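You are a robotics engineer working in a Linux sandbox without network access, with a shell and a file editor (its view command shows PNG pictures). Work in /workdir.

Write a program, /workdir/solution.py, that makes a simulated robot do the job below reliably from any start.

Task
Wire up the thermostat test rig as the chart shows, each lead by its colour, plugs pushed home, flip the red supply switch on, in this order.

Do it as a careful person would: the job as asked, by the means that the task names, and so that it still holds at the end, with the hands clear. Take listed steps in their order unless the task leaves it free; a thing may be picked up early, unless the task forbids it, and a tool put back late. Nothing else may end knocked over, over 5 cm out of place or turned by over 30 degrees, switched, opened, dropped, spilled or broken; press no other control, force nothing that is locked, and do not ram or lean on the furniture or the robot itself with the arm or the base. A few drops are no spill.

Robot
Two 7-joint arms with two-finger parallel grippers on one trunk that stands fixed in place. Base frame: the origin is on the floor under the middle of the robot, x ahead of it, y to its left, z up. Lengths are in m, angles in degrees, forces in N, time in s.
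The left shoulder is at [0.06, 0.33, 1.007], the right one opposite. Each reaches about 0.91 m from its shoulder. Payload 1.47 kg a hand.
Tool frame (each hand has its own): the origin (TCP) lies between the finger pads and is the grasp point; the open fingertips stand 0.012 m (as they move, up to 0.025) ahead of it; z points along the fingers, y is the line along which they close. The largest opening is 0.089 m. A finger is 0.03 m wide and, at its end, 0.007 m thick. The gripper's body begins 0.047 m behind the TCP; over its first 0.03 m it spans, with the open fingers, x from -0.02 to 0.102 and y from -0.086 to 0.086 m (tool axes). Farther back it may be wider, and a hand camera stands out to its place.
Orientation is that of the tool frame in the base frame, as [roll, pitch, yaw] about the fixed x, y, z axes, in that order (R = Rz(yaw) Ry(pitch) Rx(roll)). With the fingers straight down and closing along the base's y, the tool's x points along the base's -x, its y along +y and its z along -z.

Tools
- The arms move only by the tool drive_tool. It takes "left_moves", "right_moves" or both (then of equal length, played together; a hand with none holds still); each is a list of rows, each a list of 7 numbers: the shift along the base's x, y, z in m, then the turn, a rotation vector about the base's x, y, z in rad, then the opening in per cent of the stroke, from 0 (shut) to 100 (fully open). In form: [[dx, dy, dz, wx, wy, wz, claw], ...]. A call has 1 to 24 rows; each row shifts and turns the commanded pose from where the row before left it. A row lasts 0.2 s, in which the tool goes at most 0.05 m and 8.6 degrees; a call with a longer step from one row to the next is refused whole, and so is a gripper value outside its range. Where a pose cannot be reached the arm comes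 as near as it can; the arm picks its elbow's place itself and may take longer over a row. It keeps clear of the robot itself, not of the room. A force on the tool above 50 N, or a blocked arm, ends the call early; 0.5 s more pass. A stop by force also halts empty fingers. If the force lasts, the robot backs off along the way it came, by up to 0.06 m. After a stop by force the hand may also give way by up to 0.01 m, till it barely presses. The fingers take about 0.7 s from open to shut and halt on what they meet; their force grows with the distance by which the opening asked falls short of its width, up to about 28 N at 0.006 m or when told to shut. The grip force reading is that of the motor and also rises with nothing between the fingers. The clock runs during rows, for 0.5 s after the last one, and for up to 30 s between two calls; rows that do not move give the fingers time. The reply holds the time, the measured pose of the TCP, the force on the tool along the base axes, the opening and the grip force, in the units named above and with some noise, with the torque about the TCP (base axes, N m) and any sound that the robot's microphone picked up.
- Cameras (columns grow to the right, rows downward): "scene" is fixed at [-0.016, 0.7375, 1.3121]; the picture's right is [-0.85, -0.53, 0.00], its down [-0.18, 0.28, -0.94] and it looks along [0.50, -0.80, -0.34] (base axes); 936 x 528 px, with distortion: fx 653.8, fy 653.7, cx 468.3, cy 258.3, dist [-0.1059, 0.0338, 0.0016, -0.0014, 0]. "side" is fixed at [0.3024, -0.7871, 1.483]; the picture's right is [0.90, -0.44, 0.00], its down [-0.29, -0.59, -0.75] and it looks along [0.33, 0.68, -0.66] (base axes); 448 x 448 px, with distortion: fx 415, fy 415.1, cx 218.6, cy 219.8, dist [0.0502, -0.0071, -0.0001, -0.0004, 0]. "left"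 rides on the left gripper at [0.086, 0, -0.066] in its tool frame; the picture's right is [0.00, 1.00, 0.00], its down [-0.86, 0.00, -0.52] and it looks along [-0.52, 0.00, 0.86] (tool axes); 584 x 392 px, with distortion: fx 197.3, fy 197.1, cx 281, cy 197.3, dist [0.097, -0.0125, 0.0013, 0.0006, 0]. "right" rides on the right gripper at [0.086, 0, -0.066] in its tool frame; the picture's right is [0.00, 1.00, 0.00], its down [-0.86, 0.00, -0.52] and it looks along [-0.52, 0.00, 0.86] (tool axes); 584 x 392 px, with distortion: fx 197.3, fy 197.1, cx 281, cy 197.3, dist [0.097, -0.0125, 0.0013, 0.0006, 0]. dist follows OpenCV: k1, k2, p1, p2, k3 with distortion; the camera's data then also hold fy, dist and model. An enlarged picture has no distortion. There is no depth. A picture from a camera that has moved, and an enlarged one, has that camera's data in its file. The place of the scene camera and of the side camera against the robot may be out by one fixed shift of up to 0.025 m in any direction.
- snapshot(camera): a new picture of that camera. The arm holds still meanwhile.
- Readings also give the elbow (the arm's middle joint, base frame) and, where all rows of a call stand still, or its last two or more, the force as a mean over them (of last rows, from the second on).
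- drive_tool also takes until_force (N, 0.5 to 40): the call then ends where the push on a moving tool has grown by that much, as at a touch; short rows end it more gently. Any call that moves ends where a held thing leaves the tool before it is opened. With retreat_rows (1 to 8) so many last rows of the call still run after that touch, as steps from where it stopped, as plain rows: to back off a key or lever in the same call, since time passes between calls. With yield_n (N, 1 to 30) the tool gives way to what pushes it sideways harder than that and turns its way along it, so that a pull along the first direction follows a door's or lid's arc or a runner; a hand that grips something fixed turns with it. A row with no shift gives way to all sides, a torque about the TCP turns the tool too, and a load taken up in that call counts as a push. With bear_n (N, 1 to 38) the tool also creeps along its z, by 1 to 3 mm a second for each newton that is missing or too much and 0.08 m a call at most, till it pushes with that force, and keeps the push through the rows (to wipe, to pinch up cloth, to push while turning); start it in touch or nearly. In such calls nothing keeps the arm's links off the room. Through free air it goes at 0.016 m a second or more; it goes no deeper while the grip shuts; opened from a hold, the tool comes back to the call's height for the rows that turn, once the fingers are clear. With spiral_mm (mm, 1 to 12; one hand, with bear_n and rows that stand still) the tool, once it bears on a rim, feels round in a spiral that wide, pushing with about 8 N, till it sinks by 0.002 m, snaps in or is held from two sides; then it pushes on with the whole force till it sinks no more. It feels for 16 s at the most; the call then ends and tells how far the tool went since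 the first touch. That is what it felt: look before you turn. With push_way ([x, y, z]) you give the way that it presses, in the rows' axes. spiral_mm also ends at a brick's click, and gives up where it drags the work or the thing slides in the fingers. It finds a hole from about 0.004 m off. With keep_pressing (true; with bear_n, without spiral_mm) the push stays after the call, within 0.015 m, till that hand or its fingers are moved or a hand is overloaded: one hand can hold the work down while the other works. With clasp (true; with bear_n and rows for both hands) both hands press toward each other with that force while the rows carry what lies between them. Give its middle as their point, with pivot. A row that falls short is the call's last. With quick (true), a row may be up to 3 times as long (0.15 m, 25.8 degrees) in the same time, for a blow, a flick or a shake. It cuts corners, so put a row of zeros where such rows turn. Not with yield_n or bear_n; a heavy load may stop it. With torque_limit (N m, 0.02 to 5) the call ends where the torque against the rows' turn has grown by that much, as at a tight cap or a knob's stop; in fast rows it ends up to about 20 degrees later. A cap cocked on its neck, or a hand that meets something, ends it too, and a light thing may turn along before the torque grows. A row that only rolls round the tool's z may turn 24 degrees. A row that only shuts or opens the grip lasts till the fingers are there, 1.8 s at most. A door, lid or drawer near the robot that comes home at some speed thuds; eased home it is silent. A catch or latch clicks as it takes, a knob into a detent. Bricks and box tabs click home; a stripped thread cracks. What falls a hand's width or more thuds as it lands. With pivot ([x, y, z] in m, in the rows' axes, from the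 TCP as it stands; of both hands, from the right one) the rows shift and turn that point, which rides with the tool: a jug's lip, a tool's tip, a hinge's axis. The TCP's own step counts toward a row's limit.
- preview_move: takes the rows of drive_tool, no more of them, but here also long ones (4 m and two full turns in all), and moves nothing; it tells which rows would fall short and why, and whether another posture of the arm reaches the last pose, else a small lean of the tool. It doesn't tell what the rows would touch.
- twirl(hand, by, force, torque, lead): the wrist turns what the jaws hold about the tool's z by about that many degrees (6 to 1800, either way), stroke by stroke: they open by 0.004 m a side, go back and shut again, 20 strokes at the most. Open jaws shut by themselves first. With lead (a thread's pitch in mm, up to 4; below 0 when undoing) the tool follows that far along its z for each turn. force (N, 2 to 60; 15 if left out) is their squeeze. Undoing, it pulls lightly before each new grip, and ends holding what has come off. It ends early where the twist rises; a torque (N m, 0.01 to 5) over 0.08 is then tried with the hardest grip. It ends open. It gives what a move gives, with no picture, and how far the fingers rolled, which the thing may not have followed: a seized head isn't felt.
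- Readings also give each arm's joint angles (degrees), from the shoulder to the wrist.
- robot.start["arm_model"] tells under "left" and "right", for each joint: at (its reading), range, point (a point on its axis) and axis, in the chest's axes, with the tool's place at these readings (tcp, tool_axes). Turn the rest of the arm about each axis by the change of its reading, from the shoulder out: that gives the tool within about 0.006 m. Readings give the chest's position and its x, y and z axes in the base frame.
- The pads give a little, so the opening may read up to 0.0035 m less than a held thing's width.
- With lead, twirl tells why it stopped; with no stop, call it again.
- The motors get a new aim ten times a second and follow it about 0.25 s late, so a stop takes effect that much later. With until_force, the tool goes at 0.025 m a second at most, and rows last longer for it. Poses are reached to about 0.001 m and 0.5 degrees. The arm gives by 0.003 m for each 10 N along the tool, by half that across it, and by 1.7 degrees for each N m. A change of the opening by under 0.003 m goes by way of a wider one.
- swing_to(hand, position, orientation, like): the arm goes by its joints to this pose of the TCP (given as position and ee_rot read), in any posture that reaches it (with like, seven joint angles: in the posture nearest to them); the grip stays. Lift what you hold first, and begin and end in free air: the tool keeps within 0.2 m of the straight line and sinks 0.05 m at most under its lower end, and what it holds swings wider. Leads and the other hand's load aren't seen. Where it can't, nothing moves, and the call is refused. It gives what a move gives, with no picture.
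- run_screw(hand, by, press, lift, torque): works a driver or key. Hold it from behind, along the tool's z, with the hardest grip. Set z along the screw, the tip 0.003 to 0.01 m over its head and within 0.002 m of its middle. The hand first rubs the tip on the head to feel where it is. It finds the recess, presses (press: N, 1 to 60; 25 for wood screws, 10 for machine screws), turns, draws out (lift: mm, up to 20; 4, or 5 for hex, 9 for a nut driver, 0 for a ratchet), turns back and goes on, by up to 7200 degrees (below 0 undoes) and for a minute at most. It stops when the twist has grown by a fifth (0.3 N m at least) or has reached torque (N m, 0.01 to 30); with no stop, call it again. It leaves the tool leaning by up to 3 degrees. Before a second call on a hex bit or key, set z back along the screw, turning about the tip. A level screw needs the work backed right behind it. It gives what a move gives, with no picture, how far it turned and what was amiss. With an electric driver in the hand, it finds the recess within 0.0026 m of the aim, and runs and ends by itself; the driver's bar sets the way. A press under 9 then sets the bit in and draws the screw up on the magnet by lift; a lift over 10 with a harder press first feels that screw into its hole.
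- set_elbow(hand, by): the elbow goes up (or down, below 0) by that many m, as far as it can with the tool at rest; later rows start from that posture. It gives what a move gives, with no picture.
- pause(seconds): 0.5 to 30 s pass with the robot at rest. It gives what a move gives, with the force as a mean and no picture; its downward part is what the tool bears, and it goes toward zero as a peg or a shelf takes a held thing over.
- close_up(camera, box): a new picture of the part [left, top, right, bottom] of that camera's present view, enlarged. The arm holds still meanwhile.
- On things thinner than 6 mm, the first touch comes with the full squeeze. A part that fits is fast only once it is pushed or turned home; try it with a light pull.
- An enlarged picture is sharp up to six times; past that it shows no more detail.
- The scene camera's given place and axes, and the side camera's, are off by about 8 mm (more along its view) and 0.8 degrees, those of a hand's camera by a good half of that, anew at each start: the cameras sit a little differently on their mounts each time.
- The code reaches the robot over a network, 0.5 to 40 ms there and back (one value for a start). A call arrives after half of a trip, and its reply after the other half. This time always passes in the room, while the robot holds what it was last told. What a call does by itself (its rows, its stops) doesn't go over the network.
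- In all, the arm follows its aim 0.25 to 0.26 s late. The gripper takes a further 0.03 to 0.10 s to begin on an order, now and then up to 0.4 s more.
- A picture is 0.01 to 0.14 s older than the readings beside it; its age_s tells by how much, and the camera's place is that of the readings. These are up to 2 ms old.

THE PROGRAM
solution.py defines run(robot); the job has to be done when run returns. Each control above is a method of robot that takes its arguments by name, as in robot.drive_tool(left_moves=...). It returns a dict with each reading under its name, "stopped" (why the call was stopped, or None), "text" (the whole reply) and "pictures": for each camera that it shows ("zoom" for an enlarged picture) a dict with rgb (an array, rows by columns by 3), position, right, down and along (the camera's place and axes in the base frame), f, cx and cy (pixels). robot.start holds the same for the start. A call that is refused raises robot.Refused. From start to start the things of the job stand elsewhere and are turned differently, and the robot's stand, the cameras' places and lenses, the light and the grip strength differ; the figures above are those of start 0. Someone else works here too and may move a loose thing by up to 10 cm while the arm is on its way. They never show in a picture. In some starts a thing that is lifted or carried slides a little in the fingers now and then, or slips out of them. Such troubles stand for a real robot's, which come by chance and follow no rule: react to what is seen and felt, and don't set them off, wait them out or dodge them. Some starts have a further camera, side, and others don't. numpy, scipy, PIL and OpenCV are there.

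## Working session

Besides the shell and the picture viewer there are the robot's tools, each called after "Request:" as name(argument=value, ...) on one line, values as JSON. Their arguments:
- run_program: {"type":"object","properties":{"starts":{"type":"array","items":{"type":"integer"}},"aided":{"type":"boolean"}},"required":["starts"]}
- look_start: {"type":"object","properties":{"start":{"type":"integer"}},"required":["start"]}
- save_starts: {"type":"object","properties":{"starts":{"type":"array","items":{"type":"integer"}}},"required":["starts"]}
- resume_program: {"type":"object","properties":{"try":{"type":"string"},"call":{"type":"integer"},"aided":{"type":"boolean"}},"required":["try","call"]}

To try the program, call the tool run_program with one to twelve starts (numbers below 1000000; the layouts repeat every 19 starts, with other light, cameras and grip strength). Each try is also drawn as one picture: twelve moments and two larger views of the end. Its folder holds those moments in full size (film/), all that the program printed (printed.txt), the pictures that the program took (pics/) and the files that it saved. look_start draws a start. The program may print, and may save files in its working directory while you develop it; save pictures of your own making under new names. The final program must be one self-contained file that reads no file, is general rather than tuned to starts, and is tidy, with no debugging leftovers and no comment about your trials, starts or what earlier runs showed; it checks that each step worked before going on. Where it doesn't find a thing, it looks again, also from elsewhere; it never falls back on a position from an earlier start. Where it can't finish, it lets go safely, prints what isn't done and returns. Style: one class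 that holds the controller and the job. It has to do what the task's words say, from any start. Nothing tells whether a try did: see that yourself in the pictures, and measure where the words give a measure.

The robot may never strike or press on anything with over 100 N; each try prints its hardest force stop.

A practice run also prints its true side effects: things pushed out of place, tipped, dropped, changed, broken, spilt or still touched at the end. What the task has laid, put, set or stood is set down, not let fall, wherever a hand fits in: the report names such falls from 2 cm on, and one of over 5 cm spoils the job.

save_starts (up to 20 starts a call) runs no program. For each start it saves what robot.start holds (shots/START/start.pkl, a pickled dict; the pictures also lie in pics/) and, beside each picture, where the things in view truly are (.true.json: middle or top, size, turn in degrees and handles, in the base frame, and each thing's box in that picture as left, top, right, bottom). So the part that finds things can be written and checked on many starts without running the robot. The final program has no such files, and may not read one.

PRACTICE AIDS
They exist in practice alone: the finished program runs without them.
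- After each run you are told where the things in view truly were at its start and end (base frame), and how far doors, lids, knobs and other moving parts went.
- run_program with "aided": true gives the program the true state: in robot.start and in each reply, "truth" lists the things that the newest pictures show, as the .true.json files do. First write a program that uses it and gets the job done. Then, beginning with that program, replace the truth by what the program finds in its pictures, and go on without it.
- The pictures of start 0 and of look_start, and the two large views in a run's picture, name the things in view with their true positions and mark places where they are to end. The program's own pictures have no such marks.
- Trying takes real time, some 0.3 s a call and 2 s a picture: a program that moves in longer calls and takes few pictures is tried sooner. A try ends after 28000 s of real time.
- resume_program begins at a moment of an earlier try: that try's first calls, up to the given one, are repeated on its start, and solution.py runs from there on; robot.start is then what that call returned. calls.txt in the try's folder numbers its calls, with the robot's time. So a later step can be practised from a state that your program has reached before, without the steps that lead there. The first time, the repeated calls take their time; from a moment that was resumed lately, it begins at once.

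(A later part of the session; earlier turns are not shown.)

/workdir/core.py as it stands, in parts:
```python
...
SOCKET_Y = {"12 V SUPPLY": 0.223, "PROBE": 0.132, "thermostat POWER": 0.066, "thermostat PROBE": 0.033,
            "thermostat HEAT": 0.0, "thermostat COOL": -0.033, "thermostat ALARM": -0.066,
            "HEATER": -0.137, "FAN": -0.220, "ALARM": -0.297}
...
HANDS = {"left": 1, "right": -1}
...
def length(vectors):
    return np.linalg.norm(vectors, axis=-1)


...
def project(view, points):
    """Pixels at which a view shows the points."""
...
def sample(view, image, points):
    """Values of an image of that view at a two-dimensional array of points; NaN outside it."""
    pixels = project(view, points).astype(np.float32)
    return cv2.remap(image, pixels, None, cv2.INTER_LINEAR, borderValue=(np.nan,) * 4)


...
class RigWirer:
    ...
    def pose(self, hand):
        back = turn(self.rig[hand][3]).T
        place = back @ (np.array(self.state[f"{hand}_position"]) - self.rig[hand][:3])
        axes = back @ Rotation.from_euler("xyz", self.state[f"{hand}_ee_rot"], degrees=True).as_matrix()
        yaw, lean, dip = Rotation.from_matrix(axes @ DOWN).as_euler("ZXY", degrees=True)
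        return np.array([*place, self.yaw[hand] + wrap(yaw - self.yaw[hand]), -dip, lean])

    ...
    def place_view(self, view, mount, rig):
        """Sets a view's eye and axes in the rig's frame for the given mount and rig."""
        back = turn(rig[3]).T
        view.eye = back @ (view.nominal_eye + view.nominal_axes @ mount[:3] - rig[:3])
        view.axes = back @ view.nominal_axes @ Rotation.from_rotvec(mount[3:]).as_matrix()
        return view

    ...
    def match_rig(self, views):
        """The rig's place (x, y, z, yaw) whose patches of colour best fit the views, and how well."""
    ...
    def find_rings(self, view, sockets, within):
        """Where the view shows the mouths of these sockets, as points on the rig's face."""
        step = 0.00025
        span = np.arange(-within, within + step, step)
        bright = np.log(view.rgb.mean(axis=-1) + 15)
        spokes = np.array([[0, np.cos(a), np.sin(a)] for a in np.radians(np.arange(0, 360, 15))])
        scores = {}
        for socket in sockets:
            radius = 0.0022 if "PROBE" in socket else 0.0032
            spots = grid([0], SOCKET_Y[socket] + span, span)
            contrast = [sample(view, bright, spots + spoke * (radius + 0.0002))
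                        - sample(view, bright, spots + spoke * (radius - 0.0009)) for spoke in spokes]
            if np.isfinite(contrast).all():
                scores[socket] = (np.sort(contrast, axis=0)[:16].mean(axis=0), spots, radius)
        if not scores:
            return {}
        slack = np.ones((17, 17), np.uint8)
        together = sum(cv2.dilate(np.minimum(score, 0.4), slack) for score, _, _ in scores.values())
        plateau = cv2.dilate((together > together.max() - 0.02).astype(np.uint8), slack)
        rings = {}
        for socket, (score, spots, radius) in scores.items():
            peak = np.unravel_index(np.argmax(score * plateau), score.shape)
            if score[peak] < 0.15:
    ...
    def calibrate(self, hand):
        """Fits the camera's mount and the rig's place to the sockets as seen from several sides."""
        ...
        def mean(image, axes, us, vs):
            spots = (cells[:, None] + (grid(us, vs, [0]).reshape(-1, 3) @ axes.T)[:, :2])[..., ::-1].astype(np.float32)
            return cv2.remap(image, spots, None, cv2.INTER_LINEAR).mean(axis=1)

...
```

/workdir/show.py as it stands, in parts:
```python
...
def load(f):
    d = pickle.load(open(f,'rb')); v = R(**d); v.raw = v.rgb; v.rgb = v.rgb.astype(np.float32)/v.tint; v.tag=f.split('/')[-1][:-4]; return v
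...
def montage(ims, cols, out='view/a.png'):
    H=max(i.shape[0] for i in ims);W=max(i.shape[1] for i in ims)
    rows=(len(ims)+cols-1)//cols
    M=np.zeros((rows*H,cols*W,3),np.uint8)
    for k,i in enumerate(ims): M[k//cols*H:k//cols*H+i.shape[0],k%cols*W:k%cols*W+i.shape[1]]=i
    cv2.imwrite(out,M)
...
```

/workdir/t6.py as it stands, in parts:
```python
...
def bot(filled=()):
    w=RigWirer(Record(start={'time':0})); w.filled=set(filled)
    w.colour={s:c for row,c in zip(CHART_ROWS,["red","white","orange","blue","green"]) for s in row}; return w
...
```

```bash
cd /workdir; head -60 runs/009_start9/printed.txt | cut -c1-230
```

```text
    left mount [1.  1.7 1.5] [ 0.07 -0.01  1.29] rig [ 0.6291  0.002   0.8028 -0.8198] tint [0.96 1.01 1.02] pics 8
    right mount [-1.  -0.1  0.6] [ 0.96 -0.02 -0.23] rig [0.6292 0.004  0.7858 0.08  ] tint [0.98 1.02 1.  ] pics 14
[  47.4 s] chart: red joins 12 V SUPPLY and thermostat POWER
[  47.4 s] chart: white joins PROBE and thermostat PROBE
[  47.4 s] chart: orange joins thermostat HEAT and HEATER
[  47.4 s] chart: blue joins thermostat COOL and FAN
[  47.4 s] chart: green joins thermostat ALARM and ALARM
  survey v016 t=52.2 try 0: r L436 (-122,164,91) (-112,-267,-84); o L438 (-108,240,83) (-168,-189,-103); g L436 (-164,177,82) (-149,-253,-84); b L434 (-63,-261,-81) (-90,169,89); w L440 (-189,250,81) (-237,-181,-90)
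    end for thermostat ALARM snare 0.0 plug (array([-164.3,  177.4]), 1.39, 1.0)
    grips 14 least hindrance 0.0
    plan to [-40. -66.   0.] ('left', {'pitch': 5.0, 'gap': 0.023, 'lift': 0.001, 'lean': 0.0, 'nose': 0.004, 'hold': 0.672, 'hindrance': 0.0, 'firm': 1.0, 'cost': 0.12}, 'yaw', 82)
[  52.2 s] taking the green plug for thermostat ALARM with the left hand
     v019_take green at [-162.   177.5  -41.4] shift [ 0.5 -2.2 -1.4] turn [18.6  0.2  4. ] rise -1.8 sup 0.18 0.22
[  59.6 s] the green plug is not where it was
  survey v020 t=64.0 try 1: r L434 (-123,167,91) (-111,-263,-85); o L438 (-109,243,84) (-167,-186,-103); g L434 (-165,180,83) (-148,-249,-86); b L430 (-91,172,90) (-63,-257,-83); w L438 (-191,253,84) (-236,-177,-86)
    end for thermostat ALARM snare 0.0 plug (array([-165.3,  179.9]), 1.38, 0.96)
    grips 14 least hindrance 0.0
    plan to [-40. -66.   0.] ('left', {'pitch': 5.0, 'gap': 0.023, 'lift': 0.001, 'lean': 0.0, 'nose': 0.004, 'hold': 0.672, 'hindrance': 0.0, 'firm': 1.0, 'cost': 0.12}, 'yaw', 83)
[  64.0 s] taking the green plug for thermostat ALARM with the left hand
     v023_take green at [-161.9  172.1  -34.6] shift [-7.4 -4.4  5.5] turn [-5.3  6.   5.3] rise -6.5 sup 0.31 0.13
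[  70.5 s] the green plug is not where it was
  survey v024 t=74.3 try 2: r L438 (-121,163,90) (-110,-270,-83); o L440 (-166,-192,-105) (-106,240,84); g L438 (-163,177,82) (-147,-256,-83); b L434 (-88,168,89) (-62,-264,-80); w L442 (-187,250,80) (-236,-183,-90)
    end for thermostat ALARM snare 0.0 plug (array([-162.6,  176.6]), 1.4, 1.0)
    grips 14 least hindrance 0.0
    plan to [-40. -66.   0.] ('left', {'pitch': 5.0, 'gap': 0.023, 'lift': 0.001, 'lean': 0.0, 'nose': 0.004, 'hold': 0.672, 'hindrance': 0.0, 'firm': 1.0, 'cost': 0.12}, 'yaw', 82)
[  74.3 s] taking the green plug for thermostat ALARM with the left hand
     v027_take green at [-160.8  170.1  -39.5] shift [-6.2 -2.6  0.3] turn [-1.8  0.3  3. ] rise -2.9 sup 0.56 0.43
    closed True width 0.0001 off [-1.8 -0.2 -0.4] [-0.3  0.1 -0.3] F [0.1, 1.5, -0.4] grip 21.1
[  88.7 s] the fingers shut on 0.1 mm, which is not a plug alone
  survey v028 t=94.1 try 3: r L434 (-122,164,91) (-112,-266,-84); o L436 (-108,240,84) (-168,-188,-102); g L436 (-164,177,83) (-148,-251,-84); b L430 (-63,-260,-81) (-90,169,90); w L444 (-189,250,82) (-236,-185,-94)
    end for thermostat ALARM snare 0.0 plug (array([-164. ,  177.2]), 1.38, 0.99)
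    grips 14 least hindrance 0.0
    plan to [-40. -66.   0.] ('left', {'pitch': 5.0, 'gap': 0.023, 'lift': 0.001, 'lean': 0.0, 'nose': 0.004, 'hold': 0.667, 'hindrance': 0.0, 'firm': 1.0, 'cost': 0.12}, 'yaw', 83)
[  94.1 s] taking the green plug for thermostat ALARM with the left hand
     v031_take green at [-161.9  172.1  -35.1] shift [-4.9 -3.1  4.8] turn [2.2 4.8 6.4] rise -6.9 sup 0.28 0.13
[ 101.0 s] the green plug is not where it was
  survey v032 t=105.2 try 4: r L438 (-122,164,91) (-112,-267,-83); o L438 (-108,241,83) (-168,-189,-103); g L436 (-164,178,82) (-149,-253,-84); b L434 (-90,170,89) (-63,-261,-81); w L438 (-189,251,80) (-237,-181,-92)
    end for thermostat ALARM snare 0.0 plug (array([-164.3,  177.6]), 1.38, 0.97)
    grips 14 least hindrance 0.0
    draws 34 [(array([-169.6,  108.9]), -90, array([-172.2,   73.3])), (array([-167.8,  129. ]), -97, array([-172.2,   93.4]))]
[ 105.2 s] drawing the green lead into the open with the left hand
    closed True width 0.0001 off [-0.1 -0.1 -1.3] [ 0.2  0.1 -0.1] F [-0.6, 0.3, 0.1] grip 21.4
    lower from [-172.9   72.5   -6.9] w 0.0001 F [-0.7, 0.6, -0.8]
  survey v034 t=129.4 try 5: r L434 (-123,166,91) (-111,-263,-85); o L438 (-109,243,84) (-167,-186,-102); g L434 (-148,-249,-86) (-165,180,83); b L430 (-62,-257,-83) (-90,172,90); w L438 (-190,253,84) (-236,-177,-96)
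    end for thermostat ALARM snare 0.0 plug (array([-164.9,  179.9]), 1.37, 0.97)
    grips 14 least hindrance 0.0
    plan to [-40. -66.   0.] ('left', {'pitch': 5.0, 'gap': 0.023, 'lift': 0.001, 'lean': 0.0, 'nose': 0.004, 'hold': 0.678, 'hindrance': 0.0, 'firm': 1.0, 'cost': 0.12}, 'yaw', 83)
[ 129.4 s] taking the green plug for thermostat ALARM with the left hand
     v037_take green at [-162.   172.5  -35.4] shift [-7.  -3.8  4.7] turn [-5.2  6.6  5.5] rise -6.9 sup 0.33 0.18
[ 136.7 s] the green plug is not where it was
  survey v038 t=141.0 try 6: r L436 (-121,163,90) (-111,-270,-82); o L440 (-106,240,83) (-167,-192,-105); g L438 (-163,176,82) (-148,-255,-83); b L434 (-62,-264,-80) (-88,168,89); w L442 (-187,250,80) (-236,-183,-91)
    end for thermostat ALARM snare 0.0 plug (array([-162.6,  176.3]), 1.4, 1.0)
    grips 14 least hindrance 0.0
    plan to [-40. -66.   0.] ('left', {'pitch': 5.0, 'gap': 0.023, 'lift': 0.001, 'lean': 0.0, 'nose': 0.004, 'hold': 0.672, 'hindrance': 0.0, 'firm': 1.0, 'cost': 0.12}, 'yaw', 82)
[ 141.0 s] taking the green plug for thermostat ALARM with the left hand
     v041_take green at [-161.3  171.7  -42.5] shift [-4.2 -1.8 -2.6] turn [4.4 3.7 6. ] rise -6.5 sup 0.38 0.68
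    closed True width 0.0 off [0.6 0.9 0.6] [0.4 0.1 0.2] F [-0.1, 0.3, 0.0] grip 20.5
[ 154.8 s] the fingers shut on 0.0 mm, which is not a plug alone
  survey v042 t=160.4 try 7: r L434 (-122,164,91) (-112,-266,-84); o L436 (-108,240,84) (-168,-189,-102); g L438 (-164,177,83) (-148,-252,-84); b L432 (-90,169,89) (-63,-260,-81); w L444 (-189,250,82) (-236,-185,-94)
    end for thermostat ALARM snare 0.0 plug (array([-164.2,  177.1]), 1.37, 0.97)
```

```bash
cd /workdir; head -75 runs/009_start5/printed.txt | cut -c1-230
```

```text
    left mount [-0.1 -0.1 -6.8] [ 0.25 -0.41  0.35] rig [ 0.5799 -0.1452  0.7865 -0.2883] tint [0.98 1.01 1.01] pics 8
    right mount [ 1.3 -0.  -8.9] [-0.02  0.93  0.75] rig [ 0.58   -0.1392  0.8046 -0.1431] tint [0.97 1.01 1.02] pics 14
[  49.6 s] chart: red joins 12 V SUPPLY and thermostat POWER
[  49.6 s] chart: white joins PROBE and thermostat PROBE
[  49.6 s] chart: orange joins thermostat HEAT and HEATER
[  49.6 s] chart: blue joins thermostat COOL and FAN
[  49.6 s] chart: green joins thermostat ALARM and ALARM
  survey v016 t=55.2 try 0: r L444 (-95,-167,-75) (-33,261,77); o L444 (-249,245,81) (-170,-181,-81); g L444 (-137,229,95) (-41,-197,-76); b L236 (-193,142,116) (-94,-275,-80); w L444 (-208,255,84) (-218,-182,-82)
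    end for thermostat ALARM snare 0.0 plug (array([-137.3,  229.4]), 1.38, 0.92)
    grips 14 least hindrance 0.0
    plan to [-40. -66.   0.] ('left', {'pitch': 11.0, 'gap': 0.023, 'lift': 0.001, 'lean': 0.0, 'nose': 0.004, 'hold': 0.544, 'hindrance': 0.0, 'firm': 1.0, 'cost': 0.333}, 'yaw', 95)
[  55.2 s] taking the green plug for thermostat ALARM with the left hand
     v019_take green at [-138.8  229.9  -40.8] shift [ 0.6  1.5 -0.4] turn [ 4.9 -6.8  6. ] rise 4.4 sup 0.78 0.81
    closed True width 0.0125 off [-0.1 -1.7 -0.4] [-0.4 -0.3  0.3] F [0.5, 0.2, 0.3] grip 27.6
     v020_check_hold green at [-38.1 -66.2  -0.4] shift [ 2.5 -0.4  0. ] turn [-0.9  5.6  0.1] rise -5.8 sup 0.97 1.00
    mouth [array([ 0. , -0.1,  0.4])]
      >> 79.0 push heard: snap | stopped in row 17 (left hand): FORCE; the commanded pose now lies on the row's line, as far along as the tool got
    push True went [15.1  0.5 -1.6] F [-4.0, 3.1, 0.6] w 0.0125 j [  48.   61.    4.   52.  -15.   60. -124.]
     v021_seating green at [-12.6 -66.   -0. ] shift [ 2.4 -0.  -0. ] turn [0.7 0.1 0. ] rise -0.1 sup 1.00 1.00
[  83.3 s] the green plug is home in thermostat ALARM
  survey v022 t=85.9 try 0: r L446 (-34,262,78) (-92,-175,-90); o L446 (-250,246,81) (-169,-183,-81); g L232 (-19,-285,-90); b L442 (-92,-277,-81) (-194,143,116); w L448 (-217,-184,-82) (-208,255,84)
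    end for thermostat COOL snare 0.0 plug (array([-193.9,  142.8]), 1.39, 0.96)
    grips 14 least hindrance 0.0
    plan to [-40. -33.   0.] ('left', {'pitch': 11.0, 'gap': 0.023, 'lift': 0.001, 'lean': 0.0, 'nose': 0.004, 'hold': 0.539, 'hindrance': 0.033, 'firm': 1.0, 'cost': 0.4}, 'yaw', 116)
[  85.9 s] taking the blue plug for thermostat COOL with the left hand
     v025_take blue at [-195.5  142.2  -40.8] shift [ 0.2  1.7 -0.3] turn [ 5.7 -4.2  4.7] rise 2.9 sup 0.83 0.78
    closed True width 0.0123 off [ 0.6  0.6 -0.2] [ 0.3  0.2 -0.2] F [0.1, 0.0, 0.5] grip 27.7
     v026_check_hold blue at [-37.1 -33.3  -0.2] shift [ 2.5 -0.2 -0.4] turn [-0.5  4.2  0.4] rise -4.2 sup 0.99 1.00
    mouth [array([ 0. , -0. ,  0.5])]
      >> 113.0 push heard: snap | stopped in row 19 (left hand): FORCE; the commanded pose now lies on the row's line, as far along as the tool got
    push True went [15.2 -0.1 -2. ] F [0.2, -0.8, -3.2] w 0.0123 j [  46.   53.    4.   67.  -15.   53. -124.]
     v027_seating blue at [-12.9 -33.   -0. ] shift [ 2.1  0.  -0. ] turn [0.6 0.1 0.2] rise -0.1 sup 0.97 0.89
[ 116.7 s] the blue plug is home in thermostat COOL
  survey v028 t=119.1 try 0: r L444 (-35,258,78) (-92,-175,-94); o L444 (-250,244,81) (-170,-183,-81); g L226 (-20,-286,-89); b L348 (-95,-301,-66); w L452 (-218,-184,-82) (-208,260,85)
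    end for thermostat HEAT snare 0.0 plug (array([-250.4,  244. ]), 1.4, 1.0)
    grips 14 least hindrance 0.0
    plan to [-40.   0.   0.] ('left', {'pitch': 5.0, 'gap': 0.023, 'lift': 0.001, 'lean': 0.0, 'nose': 0.004, 'hold': 0.678, 'hindrance': 0.0, 'firm': 1.0, 'cost': 0.12}, 'yaw', 81)
[ 119.1 s] taking the orange plug for thermostat HEAT with the left hand
     v031_take orange at [-250.9  244.7  -39.6] shift [0.6 0.6 0.5] turn [1.5 4.1 1.6] rise -5.5 sup 0.82 0.87
    closed True width 0.0122 off [-0.2 -2.5  0.8] [-0.   0.3 -0.3] F [0.0, 0.7, 0.1] grip 28.1
     v032_check_hold orange at [-41.2  -0.2   1.5] shift [-1.1 -0.3  1. ] turn [-0.9 -1.4  0.3] rise 1.4 sup 0.99 1.00
    mouth [array([ 0. , -0.3,  0.4])]
      >> 144.2 push heard: snap | stopped in row 17 (left hand): FORCE; the commanded pose now lies on the row's line, as far along as the tool got
    push True went [11.2  0.4 -0.5] F [-2.8, 3.3, 2.1] w 0.0122 j [  46.   49.   -0.   73.   -8.   52. -130.]
     v033_seating orange at [-14.6   0.   -0. ] shift [ 0.4  0.  -0. ] turn [3.4 0.1 0.3] rise -0.1 sup 0.99 1.00
[ 148.3 s] the orange plug is home in thermostat HEAT
  survey v034 t=151.7 try 0: r L446 (-35,259,79) (-92,-173,-95); o L442 (-147,-246,-54); g L224 (-20,-284,-89); b L352 (-94,-298,-66); w L446 (-209,255,83) (-217,-183,-90)
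    end for 12 V SUPPLY snare 0.0 plug (array([-34.5, 259.4]), 1.37, 0.94)
    grips 4 least hindrance 0.0
    plan to [-40. 223.   0.] None
    plan to [-82. 222. -40.] ('left', {'pitch': 5.0, 'gap': 0.018, 'lift': 0.001, 'lean': -18.0, 'nose': 0.004, 'hold': 0.317, 'hindrance': 0.0, 'firm': 0.0, 'cost': 2.56}, 'yaw', 79)
[ 151.7 s] taking the red plug for 12 V SUPPLY with the left hand
     v037_take red at [-35.6 259.8 -39.8] shift [0.2 1.1 0.5] turn [ 2.  -0.5  3.6] rise -2.7 sup 0.96 0.96
    closed True width 0.0131 off [0.5 0.2 0.9] [ 0.3 -0.1 -0.1] F [-0.4, -0.8, 3.2] grip 28.5
[ 165.4 s] laying the red plug down for a new grip
    lower from [-89.6 222.   34.3] w 0.0131 F [-0.4, 0.0, -0.5]
      >> 174.0 lower stopped in row 14 (left hand): FORCE; the commanded pose now lies on the row's line, as far along as the tool got
  survey v038 t=180.1 try 1: r L442 (-81,243,35) (-83,-157,-99); o L432 (-147,-248,-57); g L218 (-21,-285,-91); b L318 (-83,-297,-72); w L444 (-209,254,86) (-217,-184,-94)
    end for 12 V SUPPLY snare 0.0 plug (array([-81.5, 243.2]), 1.37, 0.97)
    grips 14 least hindrance 0.0
    plan to [-40. 223.   0.] ('left', {'pitch': 5.0, 'gap': 0.023, 'lift': 0.001, 'lean': 0.0, 'nose': 0.004, 'hold': 0.678, 'hindrance': 0.0, 'firm': 1.0, 'cost': 0.12}, 'yaw', 35)
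[ 180.1 s] taking the red plug for 12 V SUPPLY with the left hand
     v041_take red at [-81.  244.9 -39.9] shift [1.3 1.1 0.2] turn [-0.7  3.5 -2.1] rise -4.7 sup 1.00 1.00
    closed True width 0.0125 off [-0.2 -0.7 -0.6] [0. 0. 0.] F [0.3, 0.4, -0.7] grip 27.8
     v042_check_hold red at [-40.7 223.1   0.7] shift [-0.7 -0.2  0.4] turn [-1.3 -0.4  0.1] rise 0.6 sup 1.00 1.00
    mouth [array([ 0. ,  0. , -0.5])]
      >> 200.7 push heard: snap | stopped in row 17 (left hand): FORCE; the commanded pose now lies on the row's line, as far along as the tool got
    push True went [12.2  0.6 -0.8] F [-0.1, -1.5, -3.0] w 0.0125 j [  29.   24.   -1.  116.   -7.   32. -147.]
     v043_seating red at [-17.1 223.5  -0. ] shift [-2.1  0.5 -0. ] turn [-0.3  0.1 -0.1] rise -0.1 sup 0.99 0.94
     v044_seating red at [-16.5 223.3  -0. ] shift [-1.5  0.3 -0. ] turn [-0.   0.1 -0. ] rise -0.1 sup 1.00 1.00
[ 205.5 s] pressing the plug in 12 V SUPPLY home
    closed True width 0.0121 off [-0.1  0.2 -0.1] [-0.1 -0.1  0.1] F [-0.2, -0.8, -0.3] grip 28.2
      >> 213.7 push stopped in row 11 (left hand): FORCE; the commanded pose now lies on the row's line, as far along as the tool got
    push False went [ 0.4 -0.3  0.3] F [-1.5, 0.0, 0.5] w 0.0121 j [  27.   25.    1.  115.   -7.   34. -147.]
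     v045_seating red at [-16.5 223.3  -0. ] shift [-1.5  0.3 -0. ] turn [ 0.8  0.1 -0. ] rise -0.1 sup 0.97 0.89
```

```bash
cd /workdir; for r in runs/009*; do echo $r; head -2 $r/printed.txt; done; cat > t8.py <<'E'
import cv2, numpy as np, core, sys, glob
from core import *
from show import load, montage
from t6 import bot
ims=[]; w=bot()
for r,ns in (('009_start9',(3,4,5,6,7,8)),('009_start5',(9,10,11,12,13,14))):
    for k,n in enumerate(ns):
        v=load(f'runs/{r}/v{n:03d}_calibrate.pkl'); im=np.ascontiguousarray(v.raw[...,::-1])
        rings=w.find_rings(v,SOCKET_Y,0.016 if k<2 else 0.007)
        for s,y in SOCKET_Y.items(): cv2.drawMarker(im,tuple(project(v,np.array([0,y,0.])).round().astype(int)),(0,255,255),0,5)
        for s,p in rings.items(): cv2.circle(im,tuple(project(v,p).round().astype(int)),6,(0,0,255),1)
        ims.append(im[::-1,::-1][60:330].copy())
montage(ims,3)
E
python3 t8.py
```

```text
runs/009_start0
    left mount [ 1.  -3.1  3.6] [ 0.26 -0.08 -0.48] rig [ 0.7309 -0.1951  0.7859  0.3335] tint [1.01 1.03 0.95] pics 10
    right mount [-0.8  4.6 -3.3] [ 0.32 -0.37  0.02] rig [ 0.7295 -0.1945  0.7855 -0.0143] tint [1.01 1.03 0.96] pics 16
runs/009_start10
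    left mount [ 3.5  0.8 -5.9] [-0.63  0.61  0.11] rig [ 0.6306 -0.0438  0.7859  0.6467] tint [0.99 1.   1.01] pics 8
    right mount [ 1.4 -0.4 -4.9] [-0.61  0.26 -0.35] rig [ 0.6296 -0.0443  0.786   0.2487] tint [0.99 1.   1.01] pics 14
runs/009_start13
    left mount [ 3.  -4.4  6.6] [ 0.03 -0.18  0.09] rig [ 0.6789 -0.0952  0.7859 -0.2437] tint [0.99 1.01 0.99] pics 8
    right mount [-4.  -2.  -6.2] [ 0.1   0.51 -0.07] rig [ 0.6796 -0.0949  0.7857 -0.0482] tint [0.99 1.01 0.99] pics 14
runs/009_start2
    left mount [0.6 3.9 5.1] [-0.13  0.17  0.15] rig [ 0.68   -0.1458  0.7866  0.0511] tint [1.02 1.01 0.96] pics 9
    right mount [ 2.6 -1.4  1.2] [-0.36 -0.09  0.25] rig [ 0.6797 -0.1452  0.7858 -0.472 ] tint [0.98 1.01 1.  ] pics 15
runs/009_start5
    left mount [-0.1 -0.1 -6.8] [ 0.25 -0.41  0.35] rig [ 0.5799 -0.1452  0.7865 -0.2883] tint [0.98 1.01 1.01] pics 8
    right mount [ 1.3 -0.  -8.9] [-0.02  0.93  0.75] rig [ 0.58   -0.1392  0.8046 -0.1431] tint [0.97 1.01 1.02] pics 14
runs/009_start9
    left mount [1.  1.7 1.5] [ 0.07 -0.01  1.29] rig [ 0.6291  0.002   0.8028 -0.8198] tint [0.96 1.01 1.02] pics 8
    right mount [-1.  -0.1  0.6] [ 0.96 -0.02 -0.23] rig [0.6292 0.004  0.7858 0.08  ] tint [0.98 1.02 1.  ] pics 14
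```

View /workdir/view/a.png

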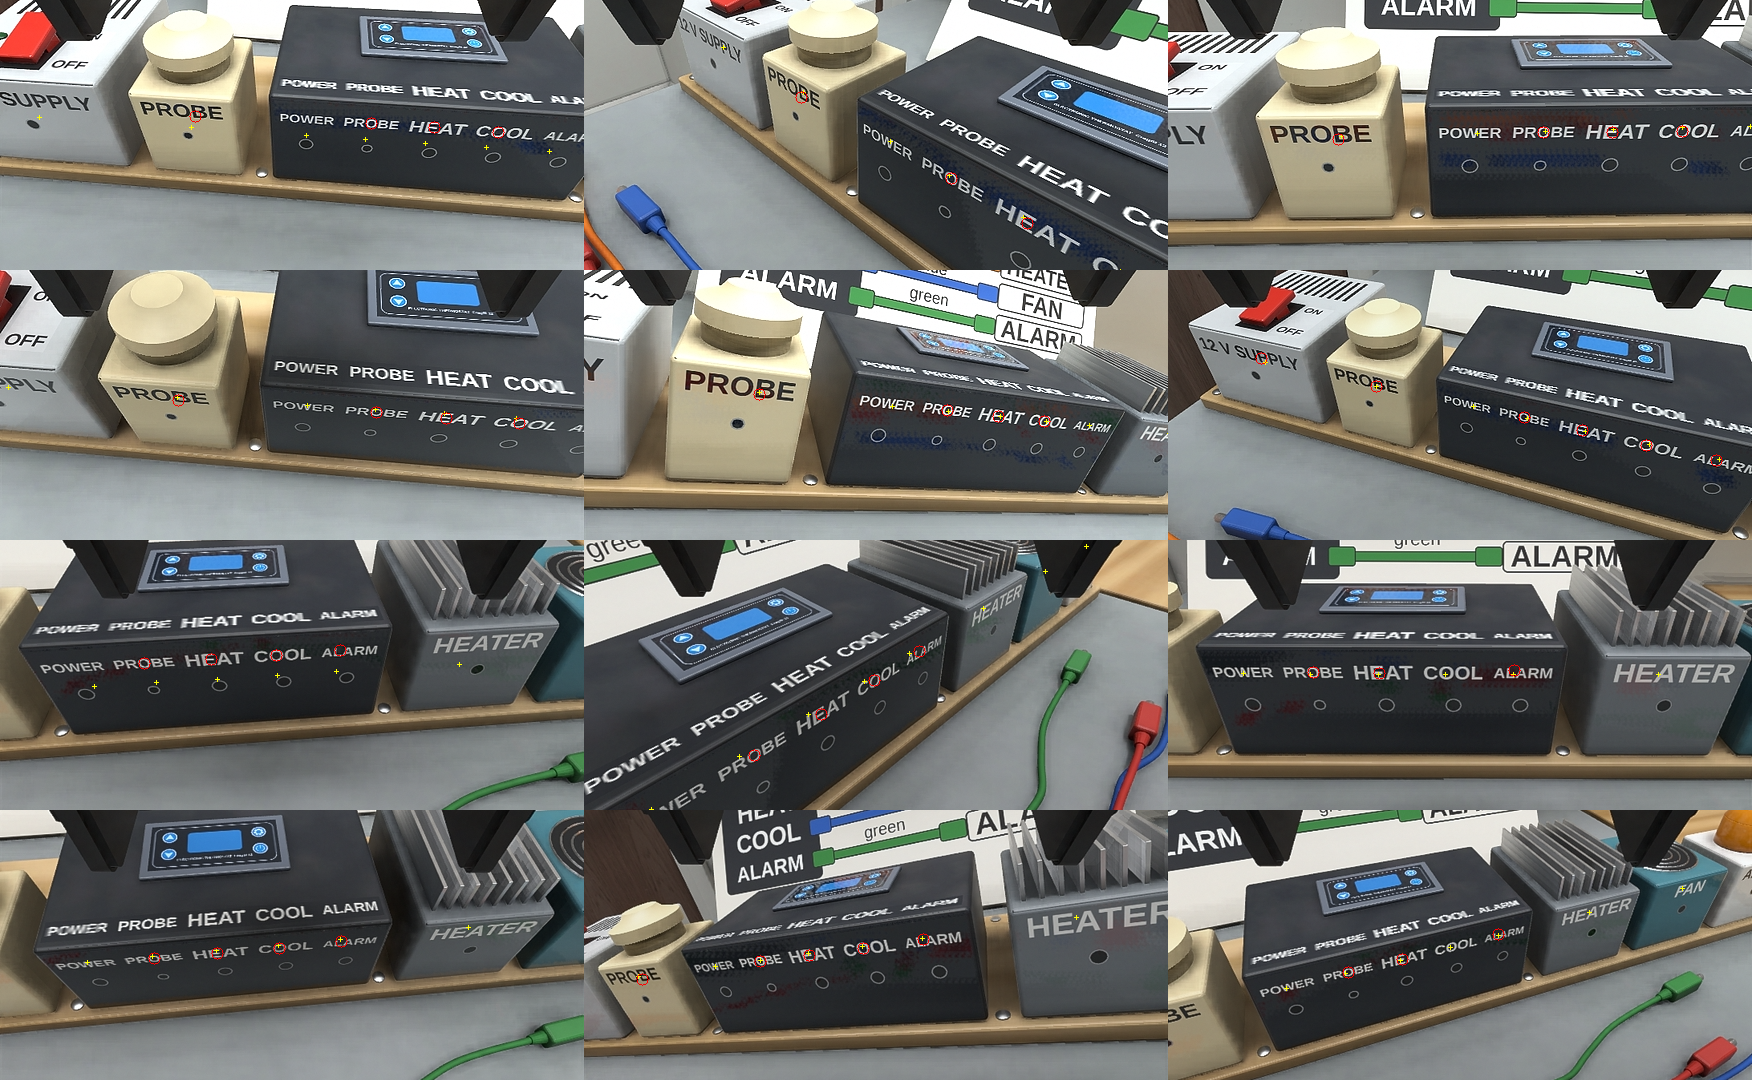

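```bash
cd /workdir; python3 - <<'E'
s=open('core.py').read()
def rep(a,b):
    global s
    assert s.count(a)==1,(s.count(a),a)
    s=s.replace(a,b)
rep('''            if np.isfinite(contrast).all():
                scores[socket] = (np.sort(contrast, axis=0)[:16].mean(axis=0), spots, radius)
''','''            surround = [sample(view, bright, spots + spoke * (radius + out)) for spoke in spokes for out in (0.0017, 0.003)]
            if np.isfinite(surround).all():
                lettering = np.maximum(np.std(surround, axis=0) - 0.05, 0) * (within > 0.004)
                scores[socket] = (np.sort(contrast, axis=0)[:16].mean(axis=0) - 2 * lettering, spots, radius)
''')
rep("        step = 0.00025\n","        step = 0.00025 if within < 0.01 else 0.0004\n")
open('core.py','w').write(s)
E
cat > t9.py <<'E'
import cv2, numpy as np, core, sys, glob, time
from core import *
from show import load, montage
from t6 import bot
np.set_printoptions(suppress=True,linewidth=200)
TRUE={'009_start0':(0.73,-0.195),'009_start2':(0.68,-0.145),'009_start5':(0.58,-0.145),'009_start9':(0.63,0.005),'009_start10':(0.63,-0.045),'009_start13':(0.68,-0.095)}
import pickle
out={}
for r,(X,Y) in TRUE.items():
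    w=bot(); vs=[load(f) for f in sorted(glob.glob(f'runs/{r}/v*calibrate.pkl'))]
    rough,sc=w.match_rig([load(f) for f in sorted(glob.glob(f'runs/{r}/v*.pkl')) if 'find_rig' in f or 'survey' in f and int(f.split('/')[-1][1:4])<7][-2:])
    print(r,'rough',(np.r_[(rough[:3]-[X,Y,0.786])*1e3,rough[3]]).round(1),round(sc,2))
    prior=np.array(([0.006]*3+[0.008]*3)*2+[0.02]*3+[3.0]); x=np.zeros(16); S=[]
    def mount(x,h): return x[:6] if h=='left' else x[6:12]
    def errors(x):
        m=[]
        for v,so,px,_ in S:
            w.place_view(v,mount(x,v.hand),rough+x[12:]); m.append((project(v,so)-px).ravel()/v.focal[0]/0.0006)
        return np.concatenate(m+[x/prior])
    cnt=[]
    for v in vs:
        w.place_view(v,mount(x,v.hand),rough+x[12:]); n=sum(s[0].hand==v.hand for s in S)
        rings=w.find_rings(v,SOCKET_Y,0.007 if n>1 else 0.016); cnt.append(len(rings))
        if len(rings)<3: continue
        S.append((v,np.array([[0,SOCKET_Y[s],0] for s in rings]),project(v,np.array(list(rings.values()))),list(rings)))
        fit=least_squares(errors,x,loss='soft_l1',x_scale=prior); x=fit.x
    rig=rough+x[12:]; cov=np.linalg.inv(fit.jac.T@fit.jac)
    print('  ',cnt,'rig err',((rig[:3]-[X,Y,0.786])*1e3).round(2),rig[3].round(2),'rms',errors(x).std().round(2),'max',np.abs(errors(x)).max().round(1))
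    for h in HANDS: print('     ',h,(mount(x,h)[:3]*1e3).round(1),np.degrees(mount(x,h)[3:]).round(2))
    print('      sd',(np.sqrt(np.diag(cov))*np.r_[[1e3]*3,[57.3]*3,[1e3]*3,[57.3]*3,[1e3]*3,1]).round(2))
    out[r]=dict(rig=rig,left=x[:6],right=x[6:12])
pickle.dump(out,open('cal009.pkl','wb'))
E
python3 t9.py
```

```text
009_start0 rough [10.1 -1.4 -7.6 -0.1] 0.67
   [3, 2, 2, 4, 3, 4, 3, 4, 6, 5, 6, 6, 7, 7] rig err [-0.29  0.27 -0.07] -0.17 rms 1.27 max 4.1
      left [ 3.  -2.9  3.9] [ 0.28 -0.48 -0.2 ]
      right [-0.6  5.1 -3.4] [ 0.35 -0.48  0.11]
      sd [0.44 0.46 0.28 0.1  0.11 0.05 0.23 0.31 0.17 0.07 0.05 0.05 0.1  0.14 0.19 0.06]
009_start2 rough [ 4.  -2.4 -8.2  0.1] 0.75
   [3, 3, 4, 3, 4, 5, 4, 6, 5, 6, 6, 7, 7] rig err [-0.52 -0.16 -0.05] -0.13 rms 0.91 max 3.5
      left [1.4 3.4 5.5] [-0.14  0.1   0.26]
      right [ 1.9 -1.3  1.2] [-0.38  0.13  0.06]
      sd [0.26 0.35 0.15 0.08 0.06 0.04 0.22 0.25 0.11 0.05 0.05 0.03 0.09 0.13 0.16 0.05]
009_start5 rough [12.1  0.6 -7.4 -0.2] 0.73
   [4, 4, 4, 6, 5, 5, 6, 5, 6, 6, 7, 7] rig err [-0.14  0.85 -0.18] 0.04 rms 1.82 max 4.7
      left [ 0.9 -1.3 -6.9] [ 0.19 -0.34  0.11]
      right [2.5 1.4 0.5] [ 0.24  0.16 -0.09]
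      sd [0.33 0.4  0.2  0.09 0.07 0.06 0.27 0.3  0.12 0.06 0.06 0.05 0.1  0.14 0.19 0.07]
009_start9 rough [-3.  -1.6  8.2  0.3] 0.79
   [5, 5, 5, 5, 6, 7, 6, 5, 6, 6, 7, 7] rig err [-0.68 -0.82 -0.28] 0.02 rms 1.27 max 4.0
      left [-0.5  0.5 14.4] [-0.03  0.18 -0.1 ]
      right [-0.5 -0.1  0.6] [ 0.96 -0.08 -0.18]
      sd [0.21 0.31 0.16 0.07 0.05 0.05 0.21 0.31 0.15 0.06 0.05 0.04 0.09 0.12 0.2  0.06]
009_start10 rough [ 3.  -3.2 -8.5  0.3] 0.79
   [5, 4, 5, 5, 6, 7, 6, 5, 6, 6, 7, 7] rig err [-0.24  0.76 -0.14] 0.12 rms 1.0 max 3.3
      left [ 4.5  0.4 -6. ] [-0.71  0.26  0.44]
      right [ 1.8 -0.4 -4.7] [-0.62  0.16 -0.27]
      sd [0.21 0.3  0.14 0.07 0.05 0.04 0.2  0.28 0.12 0.06 0.05 0.04 0.08 0.11 0.19 0.05]
009_start13 rough [ 7.7 -5.  -1.2  0.1] 0.8
   [3, 4, 5, 5, 6, 6, 5, 5, 6, 6, 7, 7] rig err [-0.53 -0.04 -0.37] 0.04 rms 0.98 max 3.4
      left [ 2.5 -4.6  6.8] [ 0.02  0.   -0.08]
      right [-4.4 -2.1 -6.2] [ 0.12  0.57 -0.14]
      sd [0.24 0.29 0.16 0.06 0.06 0.04 0.19 0.27 0.12 0.06 0.05 0.04 0.08 0.11 0.18 0.05]
```

```bash
cd /workdir; cat >> t9.py <<'E'
    for v,so,px,names in S:
        w.place_view(v,mount(x,v.hand),rig)
        d=(project(v,so)-px)/v.focal[0]*length(so-v.eye)[:,None]*1e3
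        if r in ('009_start5','009_start9'): print('       ',v.hand,v.pose[3:].round(0),' '.join(f"{SOCKET_Y[n]*1e3:.0f}:({a:.2f},{b:.2f})" for n,(a,b) in zip(names,d)))
E
python3 t9.py | sed -n '11,44p'; python3 - <<'E'
import pickle, numpy as np
from scipy.spatial.transform import Rotation as R
for s in (0,2,5,9,10,13):
    d=pickle.load(open(f'/workdir/shots/{s}/start.pkl','rb'))
    for h in ('left','right'):
        p=d['pictures'][h]; T=R.from_euler('xyz',d[h+'_ee_rot'],degrees=True).as_matrix()
        print(s,h,(T.T@(np.array(p['position'])-d[h+'_position'])*1e3).round(1),(T.T@p['along']).round(4),(T.T@p['right']).round(4),p['f'],p['cx'],p['cy'],p['rgb'].shape)
E
```

```text
0 left [ 86.3   0.8 -66.4] [-5.173e-01  4.000e-04  8.558e-01] [1.e-03 1.e+00 2.e-04] 197.3 281.0 197.3 (392, 584, 3)
0 right [ 87.7   0.  -65.2] [-5.174e-01  3.000e-04  8.558e-01] [9.e-04 1.e+00 1.e-04] 197.3 281.0 197.3 (392, 584, 3)
2 left [ 86.7   0.8 -66.7] [-5.169e-01 -8.000e-04  8.560e-01] [-0.0015  1.     -0.    ] 197.3 281.0 197.3 (392, 584, 3)
2 right [ 87.5  -0.3 -65.5] [-0.5172 -0.0013  0.8559] [-1.4e-03  1.0e+00  6.0e-04] 197.3 281.0 197.3 (392, 584, 3)
5 left [ 86.9   0.7 -66.6] [-5.171e-01 -3.000e-04  8.560e-01] [7.e-04 1.e+00 7.e-04] 197.3 281.0 197.3 (392, 584, 3)
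5 right [ 87.2  -0.6 -65.6] [-5.169e-01 -2.000e-04  8.560e-01] [7.e-04 1.e+00 6.e-04] 197.3 281.0 197.3 (392, 584, 3)
9 left [ 87.   -0.5 -66.6] [-0.517  -0.0014  0.856 ] [0.     1.     0.0016] 197.3 281.0 197.3 (392, 584, 3)
9 right [ 85.7  -0.5 -65.8] [-0.5172 -0.0015  0.8559] [0.     1.     0.0017] 197.3 281.0 197.3 (392, 584, 3)
10 left [ 86.3  -0.7 -66.2] [-0.5174  0.003   0.8557] [ 0.0029  1.     -0.0018] 197.3 281.0 197.3 (392, 584, 3)
10 right [ 85.8  -0.1 -65.7] [-0.5175  0.0027  0.8556] [ 0.0028  1.     -0.0014] 197.3 281.0 197.3 (392, 584, 3)
13 left [ 87.1  -0.4 -66.5] [-5.172e-01  3.000e-04  8.558e-01] [1.5e-03 1.0e+00 6.0e-04] 197.3 281.0 197.3 (392, 584, 3)
13 right [ 86.2  -1.  -65.6] [-5.173e-01 -6.000e-04  8.558e-01] [-3.e-04  1.e+00  5.e-04] 197.3 281.0 197.3 (392, 584, 3)  File "/workdir/t9.py", line 33
    for v,so,px,names in S:
IndentationError: unexpected indent
```

```bash
cd /workdir; python3 - <<'E'
t=open('t9.py').read()
a="pickle.dump(out,open('cal009.pkl','wb'))\n"
t=t.replace(a,'')+a
open('t9.py','w').write(t)
E
python3 t9.py | sed -n '11,44p'; ls runs/009_start5/pics | head -8; cat runs/009_start5/pics/$(ls runs/009_start5/pics | grep json | sed -n 12p); head -30 runs/009_start5/calls.txt | cut -c1-200
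```

```text
009_start5 rough [12.1  0.6 -7.4 -0.2] 0.73
   [4, 4, 4, 6, 5, 5, 6, 5, 6, 6, 7, 7] rig err [-0.14  0.85 -0.18] 0.04 rms 1.82 max 4.7
      left [ 0.9 -1.3 -6.9] [ 0.19 -0.34  0.11]
      right [2.5 1.4 0.5] [ 0.24  0.16 -0.09]
      sd [0.33 0.4  0.2  0.09 0.07 0.06 0.27 0.3  0.12 0.06 0.06 0.05 0.1  0.14 0.19 0.07]
        left [ 5. 15. -0.] 223:(-0.25,0.04) 132:(-0.45,0.03) 66:(-0.55,-0.02) 33:(-0.63,-0.04)
        left [-0. 28. -0.] 223:(-0.01,0.04) 132:(0.00,0.06) 66:(0.02,0.05) 33:(0.07,0.08)
        left [5. 2. 0.] 223:(0.23,-0.15) 132:(0.08,-0.08) 66:(-0.02,-0.02) 33:(-0.04,0.03)
        left [-15.  18. -15.] 223:(0.33,-0.18) 132:(0.05,-0.34) 66:(0.01,-0.44) 33:(-0.01,-0.51) 0:(0.16,-0.76) -33:(0.10,-0.73)
        left [20. 20.  0.] 223:(0.10,0.25) 132:(0.26,0.28) 66:(0.43,0.36) 33:(0.55,0.45) 0:(0.71,0.49)
        left [-0. 10. -0.] 223:(-0.59,-0.01) 132:(-0.61,0.01) 66:(-0.68,-0.01) 33:(-0.69,0.00) 0:(-0.71,0.06)
        right [-5. 15. -0.] 66:(-0.45,-0.56) 33:(-0.29,-0.43) 0:(-0.22,-0.39) -33:(-0.15,-0.35) -66:(-0.13,-0.33) -137:(-0.17,-0.34)
        right [-45.  22.   0.] 33:(0.04,0.10) 0:(0.01,0.08) -33:(-0.02,0.06) -66:(-0.06,0.02) -137:(-0.13,-0.05)
        right [ 0. 28. -0.] 66:(0.02,0.04) 33:(0.05,-0.04) 0:(0.02,-0.05) -33:(-0.04,-0.10) -66:(-0.14,-0.14) -137:(-0.54,-0.31)
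        right [-5.  2. -0.] 66:(0.12,0.10) 33:(0.16,-0.01) 0:(0.17,0.12) -33:(0.17,0.09) -66:(0.12,0.17) -137:(0.06,0.22)
        right [15. 34. 15.] 132:(-0.25,0.10) 66:(-0.13,0.11) 33:(-0.07,0.10) 0:(-0.05,0.11) -33:(0.01,0.14) -66:(-0.00,0.21) -137:(0.03,0.29)
        right [-20.  20.   0.] 66:(0.52,-0.09) 33:(0.45,-0.08) 0:(0.46,-0.06) -33:(0.36,-0.05) -66:(0.40,-0.05) -137:(0.16,0.03) -220:(0.02,0.09)
009_start9 rough [-3.  -1.6  8.2  0.3] 0.79
   [5, 5, 5, 5, 6, 7, 6, 5, 6, 6, 7, 7] rig err [-0.68 -0.82 -0.28] 0.02 rms 1.27 max 4.0
      left [-0.5  0.5 14.4] [-0.03  0.18 -0.1 ]
      right [-0.5 -0.1  0.6] [ 0.96 -0.08 -0.18]
      sd [0.21 0.31 0.16 0.07 0.05 0.05 0.21 0.31 0.15 0.06 0.05 0.04 0.09 0.12 0.2  0.06]
        left [ 5. 15.  0.] 132:(0.14,-0.01) 66:(0.18,-0.01) 33:(0.20,-0.03) 0:(0.22,0.00) -33:(0.26,0.01)
        left [45. 22. -0.] 223:(0.01,0.09) 132:(0.04,-0.04) 66:(0.07,-0.07) 33:(0.05,-0.07) 0:(-0.06,-0.15)
        left [-0. 28.  0.] 132:(-0.18,0.18) 66:(-0.18,0.11) 33:(-0.19,0.08) 0:(-0.23,0.11) -33:(-0.32,0.12)
        left [5. 2. 0.] 132:(0.12,-0.05) 66:(0.20,-0.08) 33:(0.38,0.01) 0:(0.49,-0.05) -33:(0.51,0.03)
        left [-15.  34. -15.] 132:(-0.41,0.07) 66:(-0.22,-0.08) 33:(-0.13,-0.11) 0:(-0.10,-0.20) -33:(-0.05,-0.25) -66:(-0.01,-0.35)
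        left [20. 20.  0.] 223:(-0.15,-0.02) 132:(0.01,0.04) 66:(0.05,0.08) 33:(0.03,0.14) 0:(-0.02,0.13) -33:(-0.07,0.05) -66:(-0.07,0.14)
        right [-5. 15. -0.] 66:(-0.06,-0.26) 33:(0.00,-0.24) 0:(0.03,-0.22) -33:(0.02,-0.23) -66:(0.05,-0.21) -137:(-0.09,-0.16)
        right [-45.  22.   0.] 33:(-0.12,-0.11) 0:(-0.02,-0.16) -33:(0.05,-0.18) -66:(0.12,-0.20) -137:(0.08,-0.10)
        right [-0. 28.  1.] 66:(-0.42,0.04) 33:(-0.26,0.03) 0:(-0.22,-0.00) -33:(-0.19,0.03) -66:(-0.20,-0.03) -137:(-0.39,-0.01)
        right [-5.  2. -0.] 66:(0.04,0.17) 33:(0.17,0.17) 0:(0.22,0.16) -33:(0.27,0.18) -66:(0.26,0.19) -137:(0.17,0.25)
        right [15. 35. 15.] 132:(-0.17,0.29) 66:(0.04,0.18) 33:(0.06,0.18) 0:(0.07,0.11) -33:(0.05,0.10) -66:(-0.02,0.08) -137:(-0.36,0.07)
        right [-21.  20.  -0.] 66:(-0.14,-0.07) 33:(0.01,-0.08) 0:(0.10,-0.06) -33:(0.18,-0.05) -66:(0.18,-0.03) -137:(0.16,0.00) -220:(-0.09,0.05)
000_left.json
000_left.png
000_right.json
000_right.png
000_scene.json
000_scene.png
000_side.json
000_side.png
{"position": [0.4218, -0.0003, 0.9665], "right": [-0.0039, 1.0, -0.0027], "down": [0.7553, 0.0048, 0.6554], "along": [0.6554, 0.0005, -0.7553], "f": 392.8, "cx": 290.5, "cy": 190.1, "age_s": 0.099}1 1.4 s drive_tool
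2 2.6 s drive_tool
3 2.6 s snapshot
4 2.6 s snapshot
5 9.2 s swing_to
6 10.5 s swing_to
7 10.5 s preview_move
8 11.8 s drive_tool
9 11.8 s close_up
10 13.0 s preview_move
11 14.1 s drive_tool
12 14.1 s close_up
13 15.3 s preview_move
14 16.8 s drive_tool
15 16.8 s close_up
16 17.3 s preview_move
17 19.3 s drive_tool
18 19.3 s close_up
19 19.6 s preview_move
20 21.8 s drive_tool
21 21.8 s close_up
22 22.2 s preview_move
23 23.5 s drive_tool
24 23.5 s close_up
25 24.9 s drive_tool
26 26.4 s swing_to
27 28.8 s swing_to
28 28.8 s preview_move
29 30.1 s drive_tool
30 30.1 s close_up
```

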